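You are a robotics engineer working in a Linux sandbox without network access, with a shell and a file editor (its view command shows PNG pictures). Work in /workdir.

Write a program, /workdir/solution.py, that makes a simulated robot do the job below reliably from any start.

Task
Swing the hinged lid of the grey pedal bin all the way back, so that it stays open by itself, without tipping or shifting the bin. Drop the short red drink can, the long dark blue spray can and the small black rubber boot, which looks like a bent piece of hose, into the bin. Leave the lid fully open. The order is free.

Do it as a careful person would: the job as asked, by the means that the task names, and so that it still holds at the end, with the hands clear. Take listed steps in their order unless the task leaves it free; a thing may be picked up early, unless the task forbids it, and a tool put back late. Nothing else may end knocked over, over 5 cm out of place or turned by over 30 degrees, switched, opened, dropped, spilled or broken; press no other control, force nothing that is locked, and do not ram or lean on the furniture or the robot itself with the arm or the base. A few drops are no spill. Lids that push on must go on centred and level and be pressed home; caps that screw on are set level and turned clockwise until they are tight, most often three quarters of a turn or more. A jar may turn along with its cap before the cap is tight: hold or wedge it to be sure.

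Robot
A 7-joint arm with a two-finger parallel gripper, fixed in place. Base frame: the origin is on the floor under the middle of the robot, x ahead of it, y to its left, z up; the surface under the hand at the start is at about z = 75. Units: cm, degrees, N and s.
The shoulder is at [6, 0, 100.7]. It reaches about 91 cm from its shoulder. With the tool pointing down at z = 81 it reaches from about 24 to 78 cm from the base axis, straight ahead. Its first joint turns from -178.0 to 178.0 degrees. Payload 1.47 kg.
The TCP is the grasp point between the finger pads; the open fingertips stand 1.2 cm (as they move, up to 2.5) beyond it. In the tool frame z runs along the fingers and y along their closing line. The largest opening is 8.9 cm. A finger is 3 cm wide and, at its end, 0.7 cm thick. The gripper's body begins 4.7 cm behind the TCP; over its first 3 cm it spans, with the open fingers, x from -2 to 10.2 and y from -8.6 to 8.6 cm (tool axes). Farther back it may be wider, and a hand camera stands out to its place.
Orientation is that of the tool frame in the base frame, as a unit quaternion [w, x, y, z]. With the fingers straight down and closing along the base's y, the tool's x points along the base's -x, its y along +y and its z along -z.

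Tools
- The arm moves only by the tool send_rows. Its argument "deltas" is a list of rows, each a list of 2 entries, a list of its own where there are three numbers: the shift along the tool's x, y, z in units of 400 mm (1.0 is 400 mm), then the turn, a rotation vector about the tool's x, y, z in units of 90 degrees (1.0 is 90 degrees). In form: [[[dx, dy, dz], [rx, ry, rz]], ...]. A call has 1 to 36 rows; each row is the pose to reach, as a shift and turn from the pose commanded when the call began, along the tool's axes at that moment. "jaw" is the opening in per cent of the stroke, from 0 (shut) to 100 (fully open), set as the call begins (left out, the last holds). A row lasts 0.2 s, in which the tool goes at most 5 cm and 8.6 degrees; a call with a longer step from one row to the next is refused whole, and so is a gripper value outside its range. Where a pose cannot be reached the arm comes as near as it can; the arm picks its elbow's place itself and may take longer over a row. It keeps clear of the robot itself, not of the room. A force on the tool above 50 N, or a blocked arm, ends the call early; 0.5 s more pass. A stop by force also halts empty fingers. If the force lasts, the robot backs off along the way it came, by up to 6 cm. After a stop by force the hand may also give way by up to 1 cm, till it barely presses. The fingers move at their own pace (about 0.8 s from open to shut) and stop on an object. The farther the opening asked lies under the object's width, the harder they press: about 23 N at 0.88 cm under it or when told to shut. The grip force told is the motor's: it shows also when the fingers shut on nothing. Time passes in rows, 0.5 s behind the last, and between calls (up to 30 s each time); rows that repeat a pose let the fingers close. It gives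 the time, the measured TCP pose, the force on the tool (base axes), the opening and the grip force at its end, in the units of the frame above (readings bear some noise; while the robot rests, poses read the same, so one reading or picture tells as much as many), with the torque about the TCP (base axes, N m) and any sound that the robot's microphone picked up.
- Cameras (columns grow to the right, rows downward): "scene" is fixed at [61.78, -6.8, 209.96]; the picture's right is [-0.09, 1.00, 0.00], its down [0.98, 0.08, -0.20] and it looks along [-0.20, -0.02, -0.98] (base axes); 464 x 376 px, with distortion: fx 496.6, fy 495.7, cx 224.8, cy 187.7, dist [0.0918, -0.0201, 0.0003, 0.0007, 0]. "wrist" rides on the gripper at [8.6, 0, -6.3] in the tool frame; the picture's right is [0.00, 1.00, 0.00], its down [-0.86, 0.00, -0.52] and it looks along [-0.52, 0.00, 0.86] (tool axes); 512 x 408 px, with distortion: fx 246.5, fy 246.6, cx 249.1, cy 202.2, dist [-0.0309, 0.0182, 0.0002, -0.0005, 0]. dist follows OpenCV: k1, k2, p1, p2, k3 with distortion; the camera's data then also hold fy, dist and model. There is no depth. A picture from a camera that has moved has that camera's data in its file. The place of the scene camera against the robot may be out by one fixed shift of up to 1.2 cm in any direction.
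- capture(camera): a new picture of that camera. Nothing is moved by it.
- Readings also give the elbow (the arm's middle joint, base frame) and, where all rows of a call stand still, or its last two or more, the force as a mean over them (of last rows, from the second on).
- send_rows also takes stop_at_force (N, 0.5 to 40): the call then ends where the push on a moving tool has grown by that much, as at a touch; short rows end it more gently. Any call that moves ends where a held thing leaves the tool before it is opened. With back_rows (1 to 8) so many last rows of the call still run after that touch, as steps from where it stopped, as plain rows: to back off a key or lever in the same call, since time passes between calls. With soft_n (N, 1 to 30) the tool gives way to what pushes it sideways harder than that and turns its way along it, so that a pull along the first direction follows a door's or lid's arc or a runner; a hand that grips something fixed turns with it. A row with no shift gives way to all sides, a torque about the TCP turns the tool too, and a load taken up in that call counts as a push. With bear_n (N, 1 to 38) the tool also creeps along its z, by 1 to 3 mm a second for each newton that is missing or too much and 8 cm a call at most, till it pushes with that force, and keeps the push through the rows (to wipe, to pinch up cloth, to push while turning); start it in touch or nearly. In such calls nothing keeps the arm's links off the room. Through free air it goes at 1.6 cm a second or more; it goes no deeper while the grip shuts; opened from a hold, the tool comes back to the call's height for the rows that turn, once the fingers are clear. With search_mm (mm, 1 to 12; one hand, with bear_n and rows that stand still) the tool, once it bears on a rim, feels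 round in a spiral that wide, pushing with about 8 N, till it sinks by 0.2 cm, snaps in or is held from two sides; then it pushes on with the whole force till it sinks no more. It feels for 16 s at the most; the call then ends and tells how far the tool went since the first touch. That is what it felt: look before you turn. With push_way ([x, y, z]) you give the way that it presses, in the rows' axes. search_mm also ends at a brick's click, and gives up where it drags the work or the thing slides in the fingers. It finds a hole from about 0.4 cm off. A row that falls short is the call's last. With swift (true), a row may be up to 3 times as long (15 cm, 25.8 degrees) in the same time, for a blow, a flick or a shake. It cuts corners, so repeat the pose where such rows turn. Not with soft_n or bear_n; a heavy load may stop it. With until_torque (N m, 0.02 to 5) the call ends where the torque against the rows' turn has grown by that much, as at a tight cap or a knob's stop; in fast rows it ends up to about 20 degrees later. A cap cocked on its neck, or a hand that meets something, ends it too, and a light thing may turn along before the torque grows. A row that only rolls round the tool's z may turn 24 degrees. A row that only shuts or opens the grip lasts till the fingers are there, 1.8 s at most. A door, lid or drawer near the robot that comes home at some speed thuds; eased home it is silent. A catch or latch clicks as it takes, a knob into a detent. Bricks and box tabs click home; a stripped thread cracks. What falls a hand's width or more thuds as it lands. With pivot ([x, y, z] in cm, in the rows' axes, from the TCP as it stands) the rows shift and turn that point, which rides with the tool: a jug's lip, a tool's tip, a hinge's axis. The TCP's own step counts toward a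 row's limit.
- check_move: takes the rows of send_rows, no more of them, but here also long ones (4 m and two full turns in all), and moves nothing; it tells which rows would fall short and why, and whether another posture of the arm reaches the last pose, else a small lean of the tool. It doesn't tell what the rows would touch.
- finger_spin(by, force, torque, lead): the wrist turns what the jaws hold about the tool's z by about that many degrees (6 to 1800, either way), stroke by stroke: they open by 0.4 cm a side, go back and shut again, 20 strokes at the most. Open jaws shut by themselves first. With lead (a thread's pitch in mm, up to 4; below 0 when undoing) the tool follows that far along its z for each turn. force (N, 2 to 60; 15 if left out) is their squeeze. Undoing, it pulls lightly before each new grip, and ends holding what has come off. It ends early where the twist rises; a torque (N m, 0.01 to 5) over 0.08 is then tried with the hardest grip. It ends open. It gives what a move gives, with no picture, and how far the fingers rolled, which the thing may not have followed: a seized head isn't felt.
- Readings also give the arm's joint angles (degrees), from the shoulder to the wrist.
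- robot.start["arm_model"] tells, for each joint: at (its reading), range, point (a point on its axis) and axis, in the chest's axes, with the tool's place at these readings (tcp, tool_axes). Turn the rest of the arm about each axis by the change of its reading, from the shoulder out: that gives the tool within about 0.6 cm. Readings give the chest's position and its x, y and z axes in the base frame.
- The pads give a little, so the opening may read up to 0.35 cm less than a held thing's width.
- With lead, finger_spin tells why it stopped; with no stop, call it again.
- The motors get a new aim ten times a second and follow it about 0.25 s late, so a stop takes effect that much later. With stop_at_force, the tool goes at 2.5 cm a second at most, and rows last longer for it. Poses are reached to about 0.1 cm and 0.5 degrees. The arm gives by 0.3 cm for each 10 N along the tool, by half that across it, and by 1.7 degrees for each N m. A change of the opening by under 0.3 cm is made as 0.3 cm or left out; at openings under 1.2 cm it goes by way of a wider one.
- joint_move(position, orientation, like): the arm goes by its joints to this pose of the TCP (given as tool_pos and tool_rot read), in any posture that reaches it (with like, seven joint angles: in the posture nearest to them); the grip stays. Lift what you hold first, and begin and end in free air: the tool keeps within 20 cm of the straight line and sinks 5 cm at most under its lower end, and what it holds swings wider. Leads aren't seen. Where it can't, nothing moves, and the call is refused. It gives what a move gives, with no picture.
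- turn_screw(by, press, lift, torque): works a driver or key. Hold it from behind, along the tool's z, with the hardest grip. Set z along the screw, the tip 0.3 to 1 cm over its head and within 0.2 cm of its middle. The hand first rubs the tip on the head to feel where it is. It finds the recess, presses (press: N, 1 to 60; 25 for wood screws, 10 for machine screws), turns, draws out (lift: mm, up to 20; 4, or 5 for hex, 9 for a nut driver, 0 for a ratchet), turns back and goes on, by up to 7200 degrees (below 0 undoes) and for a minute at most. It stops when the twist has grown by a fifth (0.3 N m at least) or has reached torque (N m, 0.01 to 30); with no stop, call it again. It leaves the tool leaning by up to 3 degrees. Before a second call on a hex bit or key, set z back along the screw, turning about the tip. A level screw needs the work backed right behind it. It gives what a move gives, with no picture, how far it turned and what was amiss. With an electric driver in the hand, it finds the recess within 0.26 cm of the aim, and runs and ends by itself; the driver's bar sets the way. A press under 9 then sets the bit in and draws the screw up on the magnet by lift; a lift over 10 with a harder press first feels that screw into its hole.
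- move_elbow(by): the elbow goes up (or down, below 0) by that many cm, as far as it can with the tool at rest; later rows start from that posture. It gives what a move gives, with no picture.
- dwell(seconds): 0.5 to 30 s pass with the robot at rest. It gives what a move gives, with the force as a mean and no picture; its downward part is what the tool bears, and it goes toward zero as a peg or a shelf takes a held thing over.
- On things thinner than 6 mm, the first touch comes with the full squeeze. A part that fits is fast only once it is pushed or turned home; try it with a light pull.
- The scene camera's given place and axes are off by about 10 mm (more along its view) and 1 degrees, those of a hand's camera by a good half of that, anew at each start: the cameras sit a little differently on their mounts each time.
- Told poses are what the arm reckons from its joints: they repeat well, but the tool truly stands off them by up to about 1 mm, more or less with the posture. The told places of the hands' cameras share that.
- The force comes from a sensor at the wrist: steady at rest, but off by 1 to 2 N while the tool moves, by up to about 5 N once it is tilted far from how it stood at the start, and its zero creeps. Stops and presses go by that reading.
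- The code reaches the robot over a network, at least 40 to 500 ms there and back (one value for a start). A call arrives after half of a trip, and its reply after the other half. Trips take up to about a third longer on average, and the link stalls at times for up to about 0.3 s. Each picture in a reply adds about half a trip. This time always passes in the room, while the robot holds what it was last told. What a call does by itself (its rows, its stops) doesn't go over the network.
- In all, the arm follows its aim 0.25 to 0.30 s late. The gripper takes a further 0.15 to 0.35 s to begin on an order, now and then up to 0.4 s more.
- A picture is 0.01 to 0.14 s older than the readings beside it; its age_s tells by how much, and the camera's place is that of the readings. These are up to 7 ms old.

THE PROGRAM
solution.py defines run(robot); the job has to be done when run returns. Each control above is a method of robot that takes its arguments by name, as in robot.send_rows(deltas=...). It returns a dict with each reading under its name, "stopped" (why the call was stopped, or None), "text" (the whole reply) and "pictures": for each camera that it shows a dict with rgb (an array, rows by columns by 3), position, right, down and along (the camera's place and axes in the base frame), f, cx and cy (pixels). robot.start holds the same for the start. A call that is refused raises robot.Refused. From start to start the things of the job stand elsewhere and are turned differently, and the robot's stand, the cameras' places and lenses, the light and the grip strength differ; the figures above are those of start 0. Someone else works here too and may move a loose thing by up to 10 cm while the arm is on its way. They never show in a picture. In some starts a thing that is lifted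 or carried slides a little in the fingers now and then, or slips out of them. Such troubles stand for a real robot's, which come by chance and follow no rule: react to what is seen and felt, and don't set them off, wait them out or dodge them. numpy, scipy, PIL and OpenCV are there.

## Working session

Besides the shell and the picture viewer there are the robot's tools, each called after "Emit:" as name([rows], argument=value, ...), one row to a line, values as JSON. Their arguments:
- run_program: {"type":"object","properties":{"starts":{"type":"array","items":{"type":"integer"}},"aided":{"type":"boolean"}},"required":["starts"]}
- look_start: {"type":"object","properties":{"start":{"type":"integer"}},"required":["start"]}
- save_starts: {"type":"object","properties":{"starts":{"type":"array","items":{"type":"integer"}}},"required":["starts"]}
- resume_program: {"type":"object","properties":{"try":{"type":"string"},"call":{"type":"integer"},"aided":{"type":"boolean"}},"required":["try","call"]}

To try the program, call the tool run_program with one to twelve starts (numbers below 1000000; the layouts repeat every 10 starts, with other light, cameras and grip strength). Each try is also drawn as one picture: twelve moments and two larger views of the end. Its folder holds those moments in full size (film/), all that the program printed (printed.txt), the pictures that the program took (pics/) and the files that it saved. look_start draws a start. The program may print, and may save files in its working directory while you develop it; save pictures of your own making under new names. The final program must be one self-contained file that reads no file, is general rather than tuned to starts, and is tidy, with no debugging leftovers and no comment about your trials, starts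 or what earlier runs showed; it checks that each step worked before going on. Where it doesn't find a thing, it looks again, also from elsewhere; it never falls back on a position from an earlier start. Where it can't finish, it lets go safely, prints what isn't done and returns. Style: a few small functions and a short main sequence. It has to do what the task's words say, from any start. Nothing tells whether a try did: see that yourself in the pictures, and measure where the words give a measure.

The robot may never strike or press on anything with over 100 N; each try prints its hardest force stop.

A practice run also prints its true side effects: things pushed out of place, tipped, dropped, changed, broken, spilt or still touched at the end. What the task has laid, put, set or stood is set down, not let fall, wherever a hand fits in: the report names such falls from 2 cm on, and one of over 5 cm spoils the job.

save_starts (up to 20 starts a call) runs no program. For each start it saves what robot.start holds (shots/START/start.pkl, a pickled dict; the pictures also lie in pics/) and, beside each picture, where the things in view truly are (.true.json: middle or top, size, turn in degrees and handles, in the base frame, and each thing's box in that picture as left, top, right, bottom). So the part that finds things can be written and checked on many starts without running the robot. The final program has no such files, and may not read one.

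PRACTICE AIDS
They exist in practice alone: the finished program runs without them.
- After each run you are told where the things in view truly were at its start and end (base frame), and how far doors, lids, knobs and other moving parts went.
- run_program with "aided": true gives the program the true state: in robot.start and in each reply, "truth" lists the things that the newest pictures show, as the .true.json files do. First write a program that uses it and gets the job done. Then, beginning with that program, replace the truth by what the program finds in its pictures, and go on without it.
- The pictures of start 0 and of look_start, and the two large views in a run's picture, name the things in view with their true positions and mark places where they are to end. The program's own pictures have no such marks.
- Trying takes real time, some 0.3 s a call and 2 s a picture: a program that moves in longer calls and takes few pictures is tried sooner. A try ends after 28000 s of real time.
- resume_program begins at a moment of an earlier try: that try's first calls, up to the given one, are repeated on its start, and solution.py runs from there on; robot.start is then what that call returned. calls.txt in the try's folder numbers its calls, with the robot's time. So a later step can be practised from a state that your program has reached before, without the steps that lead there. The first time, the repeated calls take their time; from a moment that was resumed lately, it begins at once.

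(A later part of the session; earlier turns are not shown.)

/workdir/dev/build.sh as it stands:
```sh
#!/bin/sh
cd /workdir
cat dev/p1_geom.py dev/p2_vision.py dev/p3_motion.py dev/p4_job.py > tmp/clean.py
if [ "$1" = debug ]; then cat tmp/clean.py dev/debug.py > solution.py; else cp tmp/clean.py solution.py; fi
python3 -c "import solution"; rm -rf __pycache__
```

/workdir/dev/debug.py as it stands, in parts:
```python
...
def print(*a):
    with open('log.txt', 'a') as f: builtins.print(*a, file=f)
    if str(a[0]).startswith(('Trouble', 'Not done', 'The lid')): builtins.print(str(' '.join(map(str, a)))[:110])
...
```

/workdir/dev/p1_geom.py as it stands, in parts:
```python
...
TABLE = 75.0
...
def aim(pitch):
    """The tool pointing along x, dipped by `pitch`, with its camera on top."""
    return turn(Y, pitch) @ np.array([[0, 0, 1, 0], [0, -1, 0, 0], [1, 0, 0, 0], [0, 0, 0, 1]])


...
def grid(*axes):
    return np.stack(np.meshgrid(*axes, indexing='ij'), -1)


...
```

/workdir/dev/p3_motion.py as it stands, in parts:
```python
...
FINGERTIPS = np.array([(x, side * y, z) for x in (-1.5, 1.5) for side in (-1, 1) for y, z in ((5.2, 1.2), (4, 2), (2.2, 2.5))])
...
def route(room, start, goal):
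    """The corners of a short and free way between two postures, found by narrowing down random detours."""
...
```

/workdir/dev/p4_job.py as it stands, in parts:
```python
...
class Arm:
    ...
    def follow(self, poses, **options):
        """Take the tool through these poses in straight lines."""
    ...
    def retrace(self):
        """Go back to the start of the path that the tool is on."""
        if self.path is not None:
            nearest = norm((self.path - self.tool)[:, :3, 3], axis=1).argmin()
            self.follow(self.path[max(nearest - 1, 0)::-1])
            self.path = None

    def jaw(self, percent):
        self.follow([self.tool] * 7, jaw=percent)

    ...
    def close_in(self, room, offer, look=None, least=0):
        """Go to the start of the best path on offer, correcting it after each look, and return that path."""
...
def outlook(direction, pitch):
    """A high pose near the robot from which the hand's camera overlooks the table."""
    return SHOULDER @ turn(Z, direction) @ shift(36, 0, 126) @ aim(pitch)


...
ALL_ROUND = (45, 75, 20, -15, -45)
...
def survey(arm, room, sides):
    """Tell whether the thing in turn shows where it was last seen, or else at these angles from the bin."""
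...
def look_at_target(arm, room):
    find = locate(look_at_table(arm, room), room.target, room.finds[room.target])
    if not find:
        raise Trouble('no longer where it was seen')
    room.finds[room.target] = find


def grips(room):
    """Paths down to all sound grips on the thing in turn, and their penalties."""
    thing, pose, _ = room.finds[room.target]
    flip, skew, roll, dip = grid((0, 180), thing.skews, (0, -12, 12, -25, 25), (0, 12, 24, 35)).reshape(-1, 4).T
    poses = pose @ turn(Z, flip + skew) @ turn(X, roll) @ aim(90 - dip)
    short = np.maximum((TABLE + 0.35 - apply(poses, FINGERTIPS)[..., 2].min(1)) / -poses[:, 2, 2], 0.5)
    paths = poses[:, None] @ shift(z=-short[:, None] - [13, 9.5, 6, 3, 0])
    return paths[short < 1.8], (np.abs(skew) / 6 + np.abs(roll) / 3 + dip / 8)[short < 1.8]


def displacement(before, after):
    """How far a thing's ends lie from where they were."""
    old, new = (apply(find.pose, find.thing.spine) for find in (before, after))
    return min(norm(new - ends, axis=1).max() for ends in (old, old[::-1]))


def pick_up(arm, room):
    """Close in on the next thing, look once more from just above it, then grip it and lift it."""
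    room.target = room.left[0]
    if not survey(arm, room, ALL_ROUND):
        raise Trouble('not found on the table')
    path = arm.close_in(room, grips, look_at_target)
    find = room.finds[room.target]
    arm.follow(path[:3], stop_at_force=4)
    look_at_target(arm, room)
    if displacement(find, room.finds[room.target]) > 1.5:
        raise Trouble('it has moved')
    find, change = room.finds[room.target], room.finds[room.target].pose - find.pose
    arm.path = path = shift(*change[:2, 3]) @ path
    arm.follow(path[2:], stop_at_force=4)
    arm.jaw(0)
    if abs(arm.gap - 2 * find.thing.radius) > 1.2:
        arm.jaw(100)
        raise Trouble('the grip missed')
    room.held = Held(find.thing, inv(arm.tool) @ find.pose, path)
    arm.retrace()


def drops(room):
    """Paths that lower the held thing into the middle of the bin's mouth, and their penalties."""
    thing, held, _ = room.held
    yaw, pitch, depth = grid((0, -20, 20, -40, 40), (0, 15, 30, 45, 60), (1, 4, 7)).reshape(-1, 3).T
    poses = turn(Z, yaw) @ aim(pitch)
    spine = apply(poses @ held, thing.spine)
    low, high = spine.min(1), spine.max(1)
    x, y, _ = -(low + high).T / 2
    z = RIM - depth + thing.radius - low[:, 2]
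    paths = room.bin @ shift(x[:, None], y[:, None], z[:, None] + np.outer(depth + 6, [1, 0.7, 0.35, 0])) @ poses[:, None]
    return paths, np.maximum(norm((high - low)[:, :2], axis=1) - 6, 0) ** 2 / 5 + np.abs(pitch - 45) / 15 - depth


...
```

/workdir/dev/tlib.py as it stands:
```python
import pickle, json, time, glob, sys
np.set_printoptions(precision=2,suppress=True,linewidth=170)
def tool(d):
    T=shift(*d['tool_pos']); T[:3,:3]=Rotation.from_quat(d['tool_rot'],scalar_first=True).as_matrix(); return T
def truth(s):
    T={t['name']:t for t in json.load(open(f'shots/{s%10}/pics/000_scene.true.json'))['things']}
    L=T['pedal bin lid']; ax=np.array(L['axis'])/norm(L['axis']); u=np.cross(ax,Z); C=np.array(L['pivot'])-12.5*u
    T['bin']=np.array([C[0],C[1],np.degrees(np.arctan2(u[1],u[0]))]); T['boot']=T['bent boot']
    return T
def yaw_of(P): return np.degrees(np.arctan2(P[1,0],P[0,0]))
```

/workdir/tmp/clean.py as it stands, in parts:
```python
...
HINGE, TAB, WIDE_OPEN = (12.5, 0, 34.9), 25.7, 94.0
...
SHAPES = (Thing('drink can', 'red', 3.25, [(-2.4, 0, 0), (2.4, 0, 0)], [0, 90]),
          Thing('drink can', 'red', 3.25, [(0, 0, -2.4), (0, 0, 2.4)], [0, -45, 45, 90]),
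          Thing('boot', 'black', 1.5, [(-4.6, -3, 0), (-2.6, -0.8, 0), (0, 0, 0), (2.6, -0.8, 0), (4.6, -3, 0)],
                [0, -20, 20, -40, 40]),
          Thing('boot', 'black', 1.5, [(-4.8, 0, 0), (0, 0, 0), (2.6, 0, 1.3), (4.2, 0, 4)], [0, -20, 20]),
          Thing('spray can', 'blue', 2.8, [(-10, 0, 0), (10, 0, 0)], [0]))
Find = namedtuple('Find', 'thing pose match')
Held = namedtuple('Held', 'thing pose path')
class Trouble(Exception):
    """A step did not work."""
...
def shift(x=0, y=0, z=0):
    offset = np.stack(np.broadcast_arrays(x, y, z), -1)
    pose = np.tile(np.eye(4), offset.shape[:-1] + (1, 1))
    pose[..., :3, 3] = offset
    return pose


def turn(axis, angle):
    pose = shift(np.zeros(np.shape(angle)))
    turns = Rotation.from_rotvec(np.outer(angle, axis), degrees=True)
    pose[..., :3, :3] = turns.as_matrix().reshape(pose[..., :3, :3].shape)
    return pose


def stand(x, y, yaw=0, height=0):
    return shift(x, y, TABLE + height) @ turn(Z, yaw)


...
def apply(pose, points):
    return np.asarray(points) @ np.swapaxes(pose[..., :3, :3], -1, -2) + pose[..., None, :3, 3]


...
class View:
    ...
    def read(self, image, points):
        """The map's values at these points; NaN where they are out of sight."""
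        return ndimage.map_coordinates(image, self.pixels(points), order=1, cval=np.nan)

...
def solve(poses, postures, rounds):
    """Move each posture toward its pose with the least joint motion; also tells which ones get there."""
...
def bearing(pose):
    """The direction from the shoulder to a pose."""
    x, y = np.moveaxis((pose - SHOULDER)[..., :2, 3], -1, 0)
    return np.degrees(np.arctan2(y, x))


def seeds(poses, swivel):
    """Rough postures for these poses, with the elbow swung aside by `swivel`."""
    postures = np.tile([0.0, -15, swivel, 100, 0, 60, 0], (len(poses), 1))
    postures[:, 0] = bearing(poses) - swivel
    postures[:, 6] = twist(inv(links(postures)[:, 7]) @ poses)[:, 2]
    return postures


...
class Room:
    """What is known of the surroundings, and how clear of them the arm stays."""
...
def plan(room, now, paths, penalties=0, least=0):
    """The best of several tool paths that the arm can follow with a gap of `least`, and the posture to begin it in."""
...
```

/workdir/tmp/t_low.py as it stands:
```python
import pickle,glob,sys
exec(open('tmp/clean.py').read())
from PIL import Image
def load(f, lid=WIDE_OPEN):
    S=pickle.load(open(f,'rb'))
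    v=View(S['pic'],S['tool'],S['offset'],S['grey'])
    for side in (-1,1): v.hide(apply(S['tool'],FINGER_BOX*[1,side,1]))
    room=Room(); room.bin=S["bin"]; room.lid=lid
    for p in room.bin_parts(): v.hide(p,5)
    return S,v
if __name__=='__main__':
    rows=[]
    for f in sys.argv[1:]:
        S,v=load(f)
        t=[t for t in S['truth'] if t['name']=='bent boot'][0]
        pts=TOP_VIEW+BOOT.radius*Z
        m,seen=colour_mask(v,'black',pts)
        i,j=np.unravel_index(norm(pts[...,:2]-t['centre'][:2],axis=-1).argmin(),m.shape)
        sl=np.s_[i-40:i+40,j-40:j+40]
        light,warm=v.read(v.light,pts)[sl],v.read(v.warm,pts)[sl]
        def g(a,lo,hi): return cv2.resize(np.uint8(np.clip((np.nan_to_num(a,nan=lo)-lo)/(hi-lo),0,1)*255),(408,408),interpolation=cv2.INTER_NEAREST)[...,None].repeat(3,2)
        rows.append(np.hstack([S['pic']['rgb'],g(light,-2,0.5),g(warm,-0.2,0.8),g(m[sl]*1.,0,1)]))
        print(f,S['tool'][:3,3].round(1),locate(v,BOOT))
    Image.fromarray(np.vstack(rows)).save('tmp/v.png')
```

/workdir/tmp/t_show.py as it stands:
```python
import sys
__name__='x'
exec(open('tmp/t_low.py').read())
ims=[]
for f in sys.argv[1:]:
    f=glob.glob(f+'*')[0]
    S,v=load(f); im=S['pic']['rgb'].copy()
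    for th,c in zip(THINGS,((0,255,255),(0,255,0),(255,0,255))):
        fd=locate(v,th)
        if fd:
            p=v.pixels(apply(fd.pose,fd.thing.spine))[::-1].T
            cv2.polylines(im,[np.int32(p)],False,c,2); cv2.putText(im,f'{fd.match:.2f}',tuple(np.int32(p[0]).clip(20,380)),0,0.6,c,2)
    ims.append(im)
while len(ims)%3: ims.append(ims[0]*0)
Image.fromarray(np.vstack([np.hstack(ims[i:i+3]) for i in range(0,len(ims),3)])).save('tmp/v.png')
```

```bash
cd /workdir && python3 - <<'E'
f='dev/p4_job.py'
s=open(f).read()
a=s.index('def displacement'); b=s.index('def drops')
s=s[:a]+'''def pick_up(arm, room):
    """Close in on the next thing, look once more from just above it, then grip it and lift it."""
    room.target = room.left[0]
    if not survey(arm, room, ALL_ROUND):
        raise Trouble('not found on the table')
    path = arm.close_in(room, grips, look_at_target)
    thing, pose, _ = room.finds[room.target]
    arm.follow(path[:3], stop_at_force=4)
    look_at_target(arm, room)
    change = (room.finds[room.target].pose - pose)[:2, 3]
    if norm(change) > 2:
        raise Trouble('it has moved')
    arm.path = shift(*change) @ path
    arm.follow(arm.path[2:], stop_at_force=4)
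    arm.jaw(0)
    if abs(arm.gap - 2 * thing.radius) > 1.2:
        arm.jaw(100)
        raise Trouble('the grip missed')
    room.held = Held(thing, inv(path[-1]) @ pose, arm.path)
    arm.retrace()


'''+s[b:]
open(f,'w').write(s)
E
dev/build.sh debug; cat tmp/t_plan.py; cat > tmp/t_feas.py <<'E'
import sys,time
exec(open('tmp/clean.py').read())
rng=np.random.default_rng(int(sys.argv[1]))
BINS=[(60,-25,0),(60,-15,0),(55,-25,0),(28.3,-56.6,-45),(56.6,21.2,45),(60.1,24.8,45)]
res=[]
for k in range(int(sys.argv[2])):
    room=Room(); room.bin=stand(*BINS[rng.integers(len(BINS))]); room.lid=WIDE_OPEN
    i=rng.choice([0,2,4]); th=SHAPES[i]
    while True:
        a=rng.uniform(40,150); r=rng.uniform(14,30)
        P=room.bin@turn(Z,a)@shift(r,0,th.radius)@turn(Z,rng.uniform(0,360))
        b=np.linspace(th.spine[:-1],th.spine[1:],20).reshape(-1,3)
        d=norm((apply(P,b)-room.bin[:3,3])[:,:2],axis=1).min()-th.radius-12.4
        if -0.2<d<8 and 38<norm(P[:2,3])<84: break
    room.finds[th.name]=Find(th,P,1); room.target=th.name
    now=solve(outlook(bearing(P),48)[None],seeds(outlook(bearing(P),48)[None],0),30)[0][0]
    try:
        path,q=plan(room,now,*grips(room),0); ok=1
    except Trouble: ok=0
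    res.append((i,d,ok,a,norm(P[:2,3])))
res=np.array(res)
for i in (0,2,4):
    print(SHAPES[i].name,[f"{lo}-{hi}: {int(res[m,2].sum())}/{m.sum()}" for lo,hi in ((-1,1),(1,2),(2,3),(3,4),(4,6),(6,8)) for m in [(res[:,0]==i)&(res[:,1]>lo)&(res[:,1]<=hi)]])
print(res[(res[:,2]==0)&(res[:,1]>4)].round(1))
E
(python3 tmp/t_feas.py 0 400 &  python3 tmp/t_feas.py 1 400; wait)
```

```text
exec(open('tmp/clean.py').read()); exec(open('dev/tlib.py').read())
def rep(tag,room,a,b):
    t0=time.time()
    try: w=route(room,a,b)
    except Trouble as e: print('   ',tag,'FAIL',e); return
    P=np.concatenate([np.linspace(x,y,20) for x,y in zip(w,w[1:])]); tc=links(P)[:,7,:3,3]
    print(f'    {tag} n={len(w)} gap={room.gaps(P).min():.1f} len={norm(np.diff(tc,axis=0),axis=1).sum():.0f}/{norm(tc[0]-tc[-1]):.0f} zmax={tc[:,2].max():.0f} t={time.time()-t0:.1f} q={b.round().astype(int)}')
for s in map(int,sys.argv[1:]):
    d=pickle.load(open(f'shots/{s}/start.pkl','rb')); T=truth(s); q=np.array(d['joint angles']); print(s,T['bin'], norm(links(q)[7]-tool(d)).round(2))
    room=Room(); room.bin=stand(*T['bin'])
    def go(tag,pose):
        global q
        g=plan(room,q,pose[None,None],least=2)[1]; rep(tag,room,q,g); q=g
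    def track(path):
        global q
        for p in path: q=solve(p[None],q[None],6)[0][0]
    go('look',outlook(bearing(room.bin),36))
    path,g=plan(room,q,*swings(room),least=-np.inf); print('   pitch',np.degrees(np.arcsin(-path[0,2,2])).round(),(inv(room.bin)@path[0])[:3,2]); rep('hook',room,q,g); q=g; track(path); track(path[-1]@shift(z=np.array([-3.5,-7.]))); room.lid=94
    go('check',room.bin @ shift(-14, 0, 59) @ aim(20))
    for th in THINGS:
        t=T[th.name]; room.finds[th.name]=Find(th,stand(*t['centre'][:2],t['yaw']-(13 if th is BOOT else 0),th.radius),1)
    for th in THINGS:
        f=room.finds[th.name]; room.target=th.name; go('survey',outlook(bearing(f.pose),48)); t0=time.time()
        path,g=plan(room,q,*grips(room)); room.finds.pop(th.name); print('  ',th.name,f'{time.time()-t0:.1f}s','z',path[-1][:3,2],'x',path[-1][:3,0],'rel',(inv(f.pose)@path[-1])[:3,1:].T.ravel()); rep('hover',room,q,g); q=g
        track(path); print('     grasp gap',room.gaps(q,70).min().round(1),q.round()); room.held=f._replace(pose=inv(path[-1])@f.pose); track(path[::-1])
        path,g=plan(room,q,*drops(room),least=1); rep('carry',room,q,g); q=g; track(path); L=inv(room.bin)@path[-1]
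        print('     drop gap',room.gaps(q,70).min().round(1),L[:3,3],'z',L[:3,2],'axis',(L@room.held.pose)[:3,0]); room.held=None; track(path[::-1])
drink can ['-1-1: 16/21', '1-2: 22/22', '2-3: 25/25', '3-4: 11/11', '4-6: 28/28', '6-8: 30/30']
boot ['-1-1: 7/16', '1-2: 15/18', '2-3: 17/20', '3-4: 17/19', '4-6: 32/32', '6-8: 36/37']
spray can ['-1-1: 16/24', '1-2: 17/18', '2-3: 13/13', '3-4: 17/17', '4-6: 29/29', '6-8: 20/20']
[[ 2.   6.7  0.  41.2 76.4]]
drink can ['-1-1: 21/21', '1-2: 15/15', '2-3: 15/15', '3-4: 19/19', '4-6: 38/38', '6-8: 26/26']
boot ['-1-1: 9/15', '1-2: 14/17', '2-3: 13/14', '3-4: 16/21', '4-6: 45/45', '6-8: 32/32']
spray can ['-1-1: 16/24', '1-2: 15/16', '2-3: 12/12', '3-4: 18/18', '4-6: 26/26', '6-8: 26/26']
[]
```

```bash
cd /workdir && python3 - <<'E'
f='dev/p4_job.py'
s=open(f).read()
a=s.index('def grips'); b=s.index('def pick_up')
s=s[:a]+'''def grips(room):
    """Paths down to all sound grips on the thing in turn, and their penalties."""
    thing, pose, _ = room.finds[room.target]
    choices = grid((0, -0.5, 0.5), (0, 180), thing.skews, (0, -12, 12, -25, 25, -38, 38), (0, 12, 24, 35))
    slide, flip, skew, roll, dip = choices.reshape(-1, 5).T
    poses = pose @ shift(slide * thing.spine[-1][0]) @ turn(Z, flip + skew) @ turn(X, roll) @ aim(90 - dip)
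    short = np.maximum((TABLE + 0.35 - apply(poses, FINGERTIPS)[..., 2].min(1)) / -poses[:, 2, 2], 0.5)
    paths = poses[:, None] @ shift(z=-short[:, None] - [13, 9.5, 6, 3, 0])
    penalties = 20 * np.abs(slide) + np.abs(skew) / 6 + np.abs(roll) / 3 + dip / 8
    return paths[short < 1.8], penalties[short < 1.8]


'''+s[b:]
open(f,'w').write(s)
E
dev/build.sh debug; python3 - <<'E'
s=open('/workdir/tmp/t_feas.py').read()
s=s.replace("""        path,q=plan(room,now,*grips(room),0); ok=1
""","""        ok=0; t0=time.time(); path,q=plan(room,now,*grips(room),0); ok=0.01; TT.append(time.time()-t0)
        room.held=Held(th,inv(path[-1])@P,path)
        p2,q2=plan(room,q,*drops(room),1); ok=0.1
        route(room,q,q2); ok=1
""").replace("except Trouble: ok=0","except Trouble: pass").replace("res=[]","res=[];TT=[]").replace("int(res[m,2].sum())","res[m,2].sum().round(2)").replace("-0.2<d<8","-0.2<d<5")+"print(np.mean(TT),max(TT))\n"
open('/workdir/tmp/t_feas.py','w').write(s)
E
(python3 tmp/t_feas.py 0 160 &  python3 tmp/t_feas.py 1 160; wait)
```

```text
drink can ['-1-1: 13.0/13', '1-2: 10.0/11', '2-3: 12.0/12', '3-4: 6.0/6', '4-6: 12.0/12', '6-8: 0.0/0']
boot ['-1-1: 13.0/15', '1-2: 7.0/7', '2-3: 7.0/8', '3-4: 15.0/15', '4-6: 7.0/7', '6-8: 0.0/0']
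spray can ['-1-1: 16.0/16', '1-2: 4.0/4', '2-3: 7.0/7', '3-4: 12.0/12', '4-6: 15.0/15', '6-8: 0.0/0']
[]
0.3840161806497818 1.2686142921447754
drink can ['-1-1: 6.0/6', '1-2: 9.0/10', '2-3: 13.0/13', '3-4: 7.0/7', '4-6: 8.0/8', '6-8: 0.0/0']
boot ['-1-1: 15.0/18', '1-2: 11.0/12', '2-3: 11.0/12', '3-4: 11.0/11', '4-6: 9.0/9', '6-8: 0.0/0']
spray can ['-1-1: 12.0/12', '1-2: 8.0/8', '2-3: 9.0/9', '3-4: 14.0/14', '4-6: 11.0/11', '6-8: 0.0/0']
[]
0.3690181722888699 0.9125752449035645
```

Emit:
run_program(starts=[30,31,32,33,34,35,36,37,38,39,40,41], aided=true)

```text
start 30: the program ran to its end; ended at 533 s after 271 calls; force stops 0; side effects: none; picture: runs/013_start30/film.png
truly, at the start (base frame, cm): pedal bin lid middle [59.9, -25.0, 111.3], turned to -0.0 degrees (shut 0.0, open 94.0); drink can middle [41.4, 12.1, 78.2], turned 74.0 degrees; bent boot middle [53.3, 11.2, 76.4], turned 128.0 degrees; spray can middle [65.7, 19.2, 77.8], turned 73.0 degrees
truly, at the end (base frame, cm): pedal bin lid middle [74.8, -25.0, 122.4], turned to 94.0 degrees (shut 0.0, open 94.0); drink can middle [62.5, -29.1, 80.6], turned -95.0 degrees; waste bin top [60.0, -25.0, 77.4], turned -90.0 degrees; bent boot middle [65.7, -24.8, 78.8], turned 146.0 degrees; spray can middle [68.8, 2.4, 77.8], turned 62.0 degrees; pedal bin middle [60.0, -25.0, 92.2], turned -90.0 degrees; wire brush middle [87.0, -25.0, 77.0], turned -20.0 degrees; pedal middle [45.0, -25.0, 78.9], turned to -0.0 degrees (shut 0.0, open 6.0); switch contact middle [97.8, 32.1, 76.4], turned 58.0 degrees; switch contact middle [93.6, 35.5, 75.7], turned 137.0 degrees
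truly, parts that move: pedal bin lid turns from 0 (shut) to 94 (open) degrees: -0 at the start, -0 to 94 on the way, 94 at the end; pedal turns from 0 (shut) to 6 (open) degrees: -0 at the start, -0 to -0 on the way, -0 at the end
Trouble with the boot: stopped in row 6: the held thing left the tool; the commanded pose is now the measured 
Trouble with the spray can: the held thing left the tool; the commanded pose is now the measured one.
Trouble with the spray can: it has moved.
Trouble with the spray can: it has moved.
Trouble with the spray can: it has moved.
Trouble with the spray can: it has moved.
Trouble with the spray can: it has moved.
Trouble with the spray can: it has moved.
Trouble with the spray can: it has moved.
Trouble with the spray can: it has moved.
Trouble with the spray can: it has moved.
Trouble with the spray can: it has moved.
Trouble with the spray can: it has moved.
Not done: spray can

start 31: the program ran to its end; ended at 218 s after 111 calls; force stops 0; side effects: none; picture: runs/013_start31/film.png
truly, at the start (base frame, cm): pedal bin lid middle [59.9, -15.0, 111.3], turned to -0.0 degrees (shut 0.0, open 94.0); drink can middle [59.8, 30.4, 78.2], turned 129.0 degrees; bent boot middle [44.6, 29.9, 76.4], turned -68.0 degrees; spray can middle [58.9, 6.2, 77.8], turned 16.0 degrees
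truly, at the end (base frame, cm): pedal bin lid middle [74.8, -15.0, 122.4], turned to 94.0 degrees (shut 0.0, open 94.0); drink can middle [61.5, -21.7, 80.6], turned 148.0 degrees; waste bin top [60.0, -15.0, 77.4], turned -90.0 degrees; bent boot middle [57.3, -18.9, 78.8], turned -140.0 degrees; spray can middle [62.8, -11.2, 87.7], turned 124.0 degrees
truly, parts that move: pedal bin lid turns from 0 (shut) to 94 (open) degrees: -0 at the start, -0 to 94 on the way, 94 at the end; pedal turns from 0 (shut) to 6 (open) degrees: -0 at the start, -0 to -0 on the way, -0 at the end

start 32: the program ran to its end; ended at 262 s after 131 calls; force stops 0; side effects: none; picture: runs/013_start32/film.png
truly, at the start (base frame, cm): pedal bin lid middle [59.9, -20.0, 111.3], turned to -0.0 degrees (shut 0.0, open 94.0); drink can middle [45.4, 18.0, 78.2], turned 58.0 degrees; bent boot middle [61.2, 28.7, 76.4], turned 95.0 degrees; spray can middle [71.3, 0.0, 77.8], turned 164.0 degrees
truly, at the end (base frame, cm): pedal bin lid middle [74.8, -20.0, 122.4], turned to 94.0 degrees (shut 0.0, open 94.0); drink can middle [63.9, -26.3, 80.6], turned 15.0 degrees; waste bin top [60.0, -20.0, 77.4], turned -90.0 degrees; bent boot middle [54.5, -17.2, 78.8], turned -27.0 degrees; spray can middle [64.9, -21.1, 87.9], turned 136.0 degrees
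truly, parts that move: pedal bin lid turns from 0 (shut) to 94 (open) degrees: -0 at the start, -0 to 94 on the way, 94 at the end; pedal turns from 0 (shut) to 6 (open) degrees: -0 at the start, -0 to -0 on the way, -0 at the end
Trouble with the spray can: it has moved.

start 33: the program ran to its end; ended at 222 s after 109 calls; force stops 0; side effects: none; picture: runs/013_start33/film.png
truly, at the start (base frame, cm): pedal bin lid middle [54.9, -25.0, 111.3], turned to -0.0 degrees (shut 0.0, open 94.0); drink can middle [46.9, 4.8, 78.2], turned -8.0 degrees; bent boot middle [42.6, 25.6, 76.4], turned 153.0 degrees; spray can middle [71.0, 5.7, 77.8], turned 178.0 degrees
truly, at the end (base frame, cm): pedal bin lid middle [69.8, -25.0, 122.4], turned to 94.0 degrees (shut 0.0, open 94.0); drink can middle [60.7, -28.5, 80.6], turned -37.0 degrees; waste bin top [55.0, -25.0, 77.4], turned -90.0 degrees; bent boot middle [49.1, -28.8, 80.7], turned 10.0 degrees; spray can middle [54.0, -21.7, 87.7], turned -27.0 degrees
truly, parts that move: pedal bin lid turns from 0 (shut) to 94 (open) degrees: -0 at the start, -0 to 94 on the way, 94 at the end; pedal turns from 0 (shut) to 6 (open) degrees: -0 at the start, -0 to -0 on the way, -0 at the end

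start 34: the program ran to its end; ended at 591 s after 390 calls; force stops 0; side effects: none; picture: runs/013_start34/film.png
truly, at the start (base frame, cm): pedal bin lid middle [28.2, -56.5, 111.3], turned to -0.0 degrees (shut 0.0, open 94.0); drink can middle [44.8, -25.6, 78.2], turned -111.0 degrees; bent boot middle [63.1, -20.9, 76.4], turned 111.0 degrees; spray can middle [58.1, -57.2, 77.8], turned 136.0 degrees
truly, at the end (base frame, cm): pedal bin lid middle [38.7, -67.0, 122.4], turned to 94.0 degrees (shut 0.0, open 94.0); drink can middle [28.0, -53.6, 80.7], turned -123.0 degrees; bent boot middle [43.4, -60.9, 76.4], turned 46.0 degrees; spray can middle [31.1, -61.4, 93.2], turned 100.0 degrees
truly, parts that move: pedal bin lid turns from 0 (shut) to 94 (open) degrees: -0 at the start, -0 to 94 on the way, 94 at the end; pedal turns from 0 (shut) to 6 (open) degrees: -0 at the start, -0 to -0 on the way, -0 at the end
Trouble with the boot: the held thing left the tool; the commanded pose is now the measured one.
Trouble with the boot: not found on the table.
Trouble with the boot: not found on the table.
Trouble with the boot: not found on the table.
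Trouble with the boot: not found on the table.
Trouble with the boot: not found on the table.
Trouble with the boot: not found on the table.
Trouble with the boot: not found on the table.
Trouble with the boot: not found on the table.
Trouble with the boot: not found on the table.
Trouble with the boot: not found on the table.
Trouble with the boot: not found on the table.
Trouble with the boot: not found on the table.
Not done: boot

start 35: the program ran to its end; ended at 296 s after 161 calls; force stops 0; side effects: none; picture: runs/013_start35/film.png
truly, at the start (base frame, cm): pedal bin lid middle [59.9, -20.0, 111.3], turned to -0.0 degrees (shut 0.0, open 94.0); drink can middle [46.0, 0.1, 78.2], turned -178.0 degrees; bent boot middle [52.1, 44.3, 76.4], turned 113.0 degrees; spray can middle [64.9, 22.6, 77.8], turned -72.0 degrees
truly, at the end (base frame, cm): pedal bin lid middle [74.8, -20.0, 122.4], turned to 94.0 degrees (shut 0.0, open 94.0); drink can middle [51.9, -19.2, 80.7], turned -176.0 degrees; waste bin top [60.0, -20.0, 77.4], turned -90.0 degrees; bent boot middle [66.2, -14.5, 78.8], turned 149.0 degrees; spray can middle [61.3, -18.8, 80.2], turned -39.0 degrees
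truly, parts that move: pedal bin lid turns from 0 (shut) to 94 (open) degrees: -0 at the start, -0 to 94 on the way, 94 at the end; pedal turns from 0 (shut) to 6 (open) degrees: -0 at the start, -0 to -0 on the way, -0 at the end
Trouble with the spray can: stopped in row 6: the held thing left the tool; the commanded pose is now the meas
Trouble with the spray can: the held thing left the tool; the commanded pose is now the measured one.
Trouble with the spray can: the held thing left the tool; the commanded pose is now the measured one.

start 36: the program ran to its end; ended at 370 s after 195 calls; force stops 0; side effects: none; picture: runs/013_start36/film.png
truly, at the start (base frame, cm): pedal bin lid middle [59.9, -15.0, 111.3], turned to -0.0 degrees (shut 0.0, open 94.0); drink can middle [57.4, 13.2, 78.2], turned 36.0 degrees; bent boot middle [65.5, 41.4, 76.4], turned -178.0 degrees; spray can middle [80.0, 10.3, 77.8], turned -148.0 degrees
truly, at the end (base frame, cm): pedal bin lid middle [74.8, -15.0, 122.4], turned to 94.0 degrees (shut 0.0, open 94.0); drink can middle [66.7, -18.8, 80.6], turned -27.0 degrees; waste bin top [60.0, -15.0, 77.4], turned -90.0 degrees; bent boot middle [54.7, -20.7, 80.1], turned 149.0 degrees; spray can middle [59.6, -12.8, 80.2], turned -169.0 degrees
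truly, parts that move: pedal bin lid turns from 0 (shut) to 94 (open) degrees: -0 at the start, -0 to 94 on the way, 94 at the end; pedal turns from 0 (shut) to 6 (open) degrees: -0 at the start, -0 to -0 on the way, -0 at the end
Trouble with the drink can: it has moved.
Trouble with the boot: the held thing left the tool; the commanded pose is now the measured one.
Trouble with the spray can: stopped in row 6: the held thing left the tool; the commanded pose is now the meas
Trouble with the boot: stopped in row 3: the held thing left the tool; the commanded pose is now the measured

start 37: the program ran to its end; ended at 216 s after 113 calls; force stops 0; side effects: none; picture: runs/013_start37/film.png
truly, at the start (base frame, cm): pedal bin lid middle [59.9, -20.0, 111.3], turned to -0.0 degrees (shut 0.0, open 94.0); drink can middle [71.6, 2.0, 78.2], turned 78.0 degrees; bent boot middle [45.4, 28.5, 76.4], turned -83.0 degrees; spray can middle [59.1, 15.6, 77.8], turned -169.0 degrees
truly, at the end (base frame, cm): pedal bin lid middle [74.8, -20.0, 122.4], turned to 94.0 degrees (shut 0.0, open 94.0); drink can middle [65.7, -15.2, 80.5], turned 49.0 degrees; bent boot middle [61.9, -24.6, 80.1], turned 73.0 degrees; spray can middle [58.2, -19.6, 87.7], turned -26.0 degrees
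truly, parts that move: pedal bin lid turns from 0 (shut) to 94 (open) degrees: -0 at the start, -0 to 94 on the way, 94 at the end; pedal turns from 0 (shut) to 6 (open) degrees: -0 at the start, -0 to -0 on the way, -0 at the end

start 38: the program ran to its end; ended at 221 s after 109 calls; force stops 0; side effects: none; picture: runs/013_start38/film.png
truly, at the start (base frame, cm): pedal bin lid middle [56.5, 21.1, 111.3], turned to -0.0 degrees (shut 0.0, open 94.0); drink can middle [31.1, 23.6, 78.2], turned -104.0 degrees; bent boot middle [18.6, 38.2, 76.4], turned -72.0 degrees; spray can middle [25.7, 54.7, 77.8], turned -52.0 degrees
truly, at the end (base frame, cm): pedal bin lid middle [67.0, 31.7, 122.4], turned to 94.0 degrees (shut 0.0, open 94.0); drink can middle [52.9, 26.9, 80.6], turned -73.0 degrees; waste bin top [56.6, 21.2, 77.4], turned -45.0 degrees; bent boot middle [63.6, 22.4, 78.8], turned -36.0 degrees; spray can middle [54.2, 19.7, 87.7], turned 26.0 degrees
truly, parts that move: pedal bin lid turns from 0 (shut) to 94 (open) degrees: -0 at the start, -0 to 94 on the way, 94 at the end; pedal turns from 0 (shut) to 6 (open) degrees: -0 at the start, -0 to -0 on the way, -0 at the end

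start 39: the program ran to its end; ended at 207 s after 114 calls; force stops 0; side effects: none; picture: runs/013_start39/film.png
truly, at the start (base frame, cm): pedal bin lid middle [60.0, 24.7, 111.3], turned to -0.0 degrees (shut 0.0, open 94.0); drink can middle [44.8, 38.0, 78.2], turned 71.0 degrees; bent boot middle [27.9, 55.7, 76.4], turned -82.0 degrees; spray can middle [62.2, 51.9, 77.8], turned 41.0 degrees
truly, at the end (base frame, cm): pedal bin lid middle [70.6, 35.2, 122.4], turned to 94.0 degrees (shut 0.0, open 94.0); drink can middle [66.3, 29.5, 80.6], turned 40.0 degrees; bent boot middle [65.7, 22.9, 78.8], turned 153.0 degrees; spray can middle [57.7, 26.0, 82.5], turned 65.0 degrees
truly, parts that move: pedal bin lid turns from 0 (shut) to 94 (open) degrees: -0 at the start, -0 to 94 on the way, 94 at the end; pedal turns from 0 (shut) to 6 (open) degrees: -0 at the start, -0 to -0 on the way, -0 at the end

start 40: the program ran to its end; ended at 200 s after 108 calls; force stops 0; side effects: none; picture: runs/013_start40/film.png
truly, at the start (base frame, cm): pedal bin lid middle [59.9, -25.0, 111.3], turned to -0.0 degrees (shut 0.0, open 94.0); drink can middle [41.4, 12.1, 78.2], turned 74.0 degrees; bent boot middle [53.3, 11.2, 76.4], turned 128.0 degrees; spray can middle [65.7, 19.2, 77.8], turned 73.0 degrees
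truly, at the end (base frame, cm): pedal bin lid middle [74.8, -25.0, 122.4], turned to 94.0 degrees (shut 0.0, open 94.0); drink can middle [56.1, -23.6, 80.7], turned 14.0 degrees; bent boot middle [62.6, -30.4, 78.8], turned -52.0 degrees; spray can middle [62.6, -21.1, 88.4], turned 81.0 degrees
truly, parts that move: pedal bin lid turns from 0 (shut) to 94 (open) degrees: -0 at the start, -0 to 94 on the way, 94 at the end; pedal turns from 0 (shut) to 6 (open) degrees: -0 at the start, -0 to -0 on the way, -0 at the end

start 41: the program ran to its end; ended at 221 s after 115 calls; force stops 0; side effects: none; picture: runs/013_start41/film.png
truly, at the start (base frame, cm): pedal bin lid middle [59.9, -15.0, 111.3], turned to -0.0 degrees (shut 0.0, open 94.0); drink can middle [59.8, 30.4, 78.2], turned 129.0 degrees; bent boot middle [44.6, 29.9, 76.4], turned -68.0 degrees; spray can middle [58.9, 6.2, 77.8], turned 16.0 degrees
truly, at the end (base frame, cm): pedal bin lid middle [74.8, -15.0, 122.4], turned to 94.0 degrees (shut 0.0, open 94.0); drink can middle [60.4, -22.0, 80.6], turned 156.0 degrees; bent boot middle [65.9, -14.9, 78.8], turned 51.0 degrees; spray can middle [57.1, -14.2, 87.7], turned 96.0 degrees
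truly, parts that move: pedal bin lid turns from 0 (shut) to 94 (open) degrees: -0 at the start, -0 to 94 on the way, 94 at the end; pedal turns from 0 (shut) to 6 (open) degrees: -0 at the start, -0 to -0 on the way, -0 at the end
```

```bash
cd /workdir && cat > dev/show.sh <<'E'
#!/bin/sh
# compact view of a log on stdin
grep -v "^ route\|^ fit_bin\|check_lid" | sed "s/T=\[[^]]*\]//; s/F=\[[^]]*\]//; s/('\(pedal\|waste\|casin\|switc\|basin\|wire \)[^)]*),\? \?//g; s/array//g; s/stop=None//; s/  */ /g; s/the held thing left the tool.*/LEFT/" | cut -c1-${1:-170}
E
chmod +x dev/show.sh; grep -m1 -B12 "it has moved" runs/013_start30/log.txt | dev/show.sh; echo; grep -m1 -B6 -A12 "^Trouble" runs/013_start34/log.txt | dev/show.sh; echo; for r in runs/012* runs/013*; do grep -B8 "^Trouble.*left the tool" $r/log.txt | grep "stop=.*left the tool" | awk -v r=$r '{print r, $0}' | sed 's/q=.*gap/gap/; s/stop=.*//' ; done
```

```text
 cap 24 wrist look_at_table [('drink', [62.5, -29.1, 80.6], -95.0, 70), ('bent ', [65.7, -24.8, 78.8], 146.0, 169), ('spray', [68.8, 2.4, 77.8], 62.0, 53)]
 locate 0.1s ('spray can', (([68.54, 2.23, 77.8 , 63.33]), 0.8, 'shape', 4))
 plan 0.2s (([68.54, 2.23, 78.3 ]), 'z', ([ 0., 0., -1.]), 'x', ([0.45, 0.89, 0. ]), ([ 2., 33., -0., 80., 0., 67., -61.]))
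 joint t=266.1 p=[ 58.3 2. 114.6] q=[ 2 -7 0 102 0 64 -30] dq=0.2 gap=8.87 
 joint t=268.0 p=[68.5 2.2 91.3] q=[ 1 33 2 80 -1 67 -61] dq=2.1 gap=8.87 
 cap 25 wrist look_at_table [('drink', [62.5, -29.1, 80.6], -95.0, 70), ('bent ', [65.7, -24.8, 78.8], 146.0, 169), ('spray', [68.8, 2.4, 77.8], 62.0, 53), ]
 locate 0.1s ('spray can', (([68.73, 2.05, 77.8 , 63.33]), 0.91, 'shape', 4))
 plan 0.3s (([68.73, 2.05, 78.3 ]), 'z', ([ 0., 0., -1.]), 'x', ([0.45, 0.89, 0. ]), ([ 1., 34., 2., 79., -1., 67., -61.]))
 send_ t=272.8 p=[68.7 2. 84.3] q=[ 0 38 2 84 -1 58 -60] gap=8.87 
 cap 26 wrist look_at_table [('drink', [62.5, -29.1, 80.6], -95.0, 70), ('bent ', [65.7, -24.8, 78.8], 146.0, 169), ('spray', [68.8, 2.4, 77.8], 62.0, 53), ]
 locate 0.1s ('spray can', (([69.89, 4.45, 77.8 , 61.67]), 0.9, 'shape', 4))
Trouble with the spray can: it has moved.

 send_ t=153.4 p=[ 61.2 -21. 90.7] q=[-20 26 -1 92 1 62 58] gap=2.68 
 plan 0.3s (([ 25.96, -56.44, 111.41]), 'z', ([ 0.31, -0.64, -0.71]), 'x', ([ 0.31, -0.64, 0.71]), ([-44., -7., -26., 104., 3., 38., -9.]))
 joint t=157.4 p=[ 51. -34.2 108.6] q=[-29 3 -8 99 -2 61 37] dq=3.4 gap=2.64 
 joint t=159.0 p=[ 36.8 -46.3 122. ] q=[-37 -8 -17 98 -3 56 18] dq=5.4 gap=0.0 stop=LEFT
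 send_ t=161.9 p=[ 36.7 -46.4 122.1] q=[-37 -8 -18 98 -3 56 18] gap=0.0 
Trouble with the boot: LEFT
 send_ t=164.0 p=[ 36.7 -46.4 122.1] q=[-37 -8 -18 98 -3 56 18] gap=0.0 
 send_ t=167.1 p=[ 36.7 -46.4 122.1] q=[-37 -8 -18 98 -3 56 18] gap=8.88 
 plan 0.0s (([ 18.46, -46.83, 134. ]), 'z', ([ 0.66, -0.65, -0.37]), 'x', ([ 0.27, -0.26, 0.93]), ([-20., -44., -42., 115., -5., 34., -24.]))
 joint t=168.8 p=[ 18.4 -46.8 134. ] q=[-20 -44 -42 115 -5 34 -25] dq=0.6 gap=8.88 
 plan 0.0s (([ 30.33, -26.53, 126. ]), 'z', ([ 0.45, -0.49, -0.74]), 'x', ([ 0.5 , -0.55, 0.67]), ([-12., -51., -16., 124., -29., 67., 23.]))
 joint t=170.5 p=[ 28. -35.8 130. ] q=[-16 -48 -29 120 -17 50 -1] dq=0.5 gap=8.88 
 joint t=171.9 p=[ 30.3 -26.5 126. ] q=[-13 -51 -16 124 -28 66 22] dq=1.2 gap=8.88 
 cap 14 wrist look_at_table [('drink', [28.1, -53.8, 80.7], 59.0, 90), ('bent ', [43.4, -60.9, 76.4], 46.0, 169), ('spray', [58.1, -57.2, 77.8], 136.0, 0)]

runs/012_start21    joint t=104.6 p=[ 56.6  10.5 116.6] gap=2.92 
runs/012_start27    send_ t=185.2 p=[47.4 28.5 90.8] gap=0.0 
runs/012_start28    send_ t=108.6 p=[25.4 55.2 86.4] gap=1.79 
runs/013_start30    send_ t=156.8 p=[51.6 10.5 89.3] gap=0.99 
runs/013_start30    joint t=197.9 p=[ 63.9  10.  112.3] gap=0.0 
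runs/013_start34    joint t=159.0 p=[ 36.8 -46.3 122. ] gap=0.0 
runs/013_start35    send_ t=174.7 p=[64.8 23.  90.1] gap=0.0 
runs/013_start35    joint t=207.8 p=[ 64.1  19.6 102.7] gap=4.28 
runs/013_start35    joint t=241.6 p=[ 65.5  12.9 114.7] gap=3.91 
runs/013_start36    joint t=125.4 p=[ 58.9   3.3 120.4] gap=0.0 
runs/013_start36    send_ t=159.9 p=[76.9 11.3 89.6] gap=1.12 
runs/013_start36    send_ t=246.8 p=[63.1  5.4 82.5] gap=0.0 
```

```bash
cd /workdir && sed -i 's/for th,c in zip(THINGS,/for th,c in zip(("spray can","drink can","boot"),/' tmp/t_show.py && python3 tmp/t_show.py runs/013_start30/snap_{25,26} runs/013_start34/snap_{13,14,16,17}
```

```text
(no output)
```

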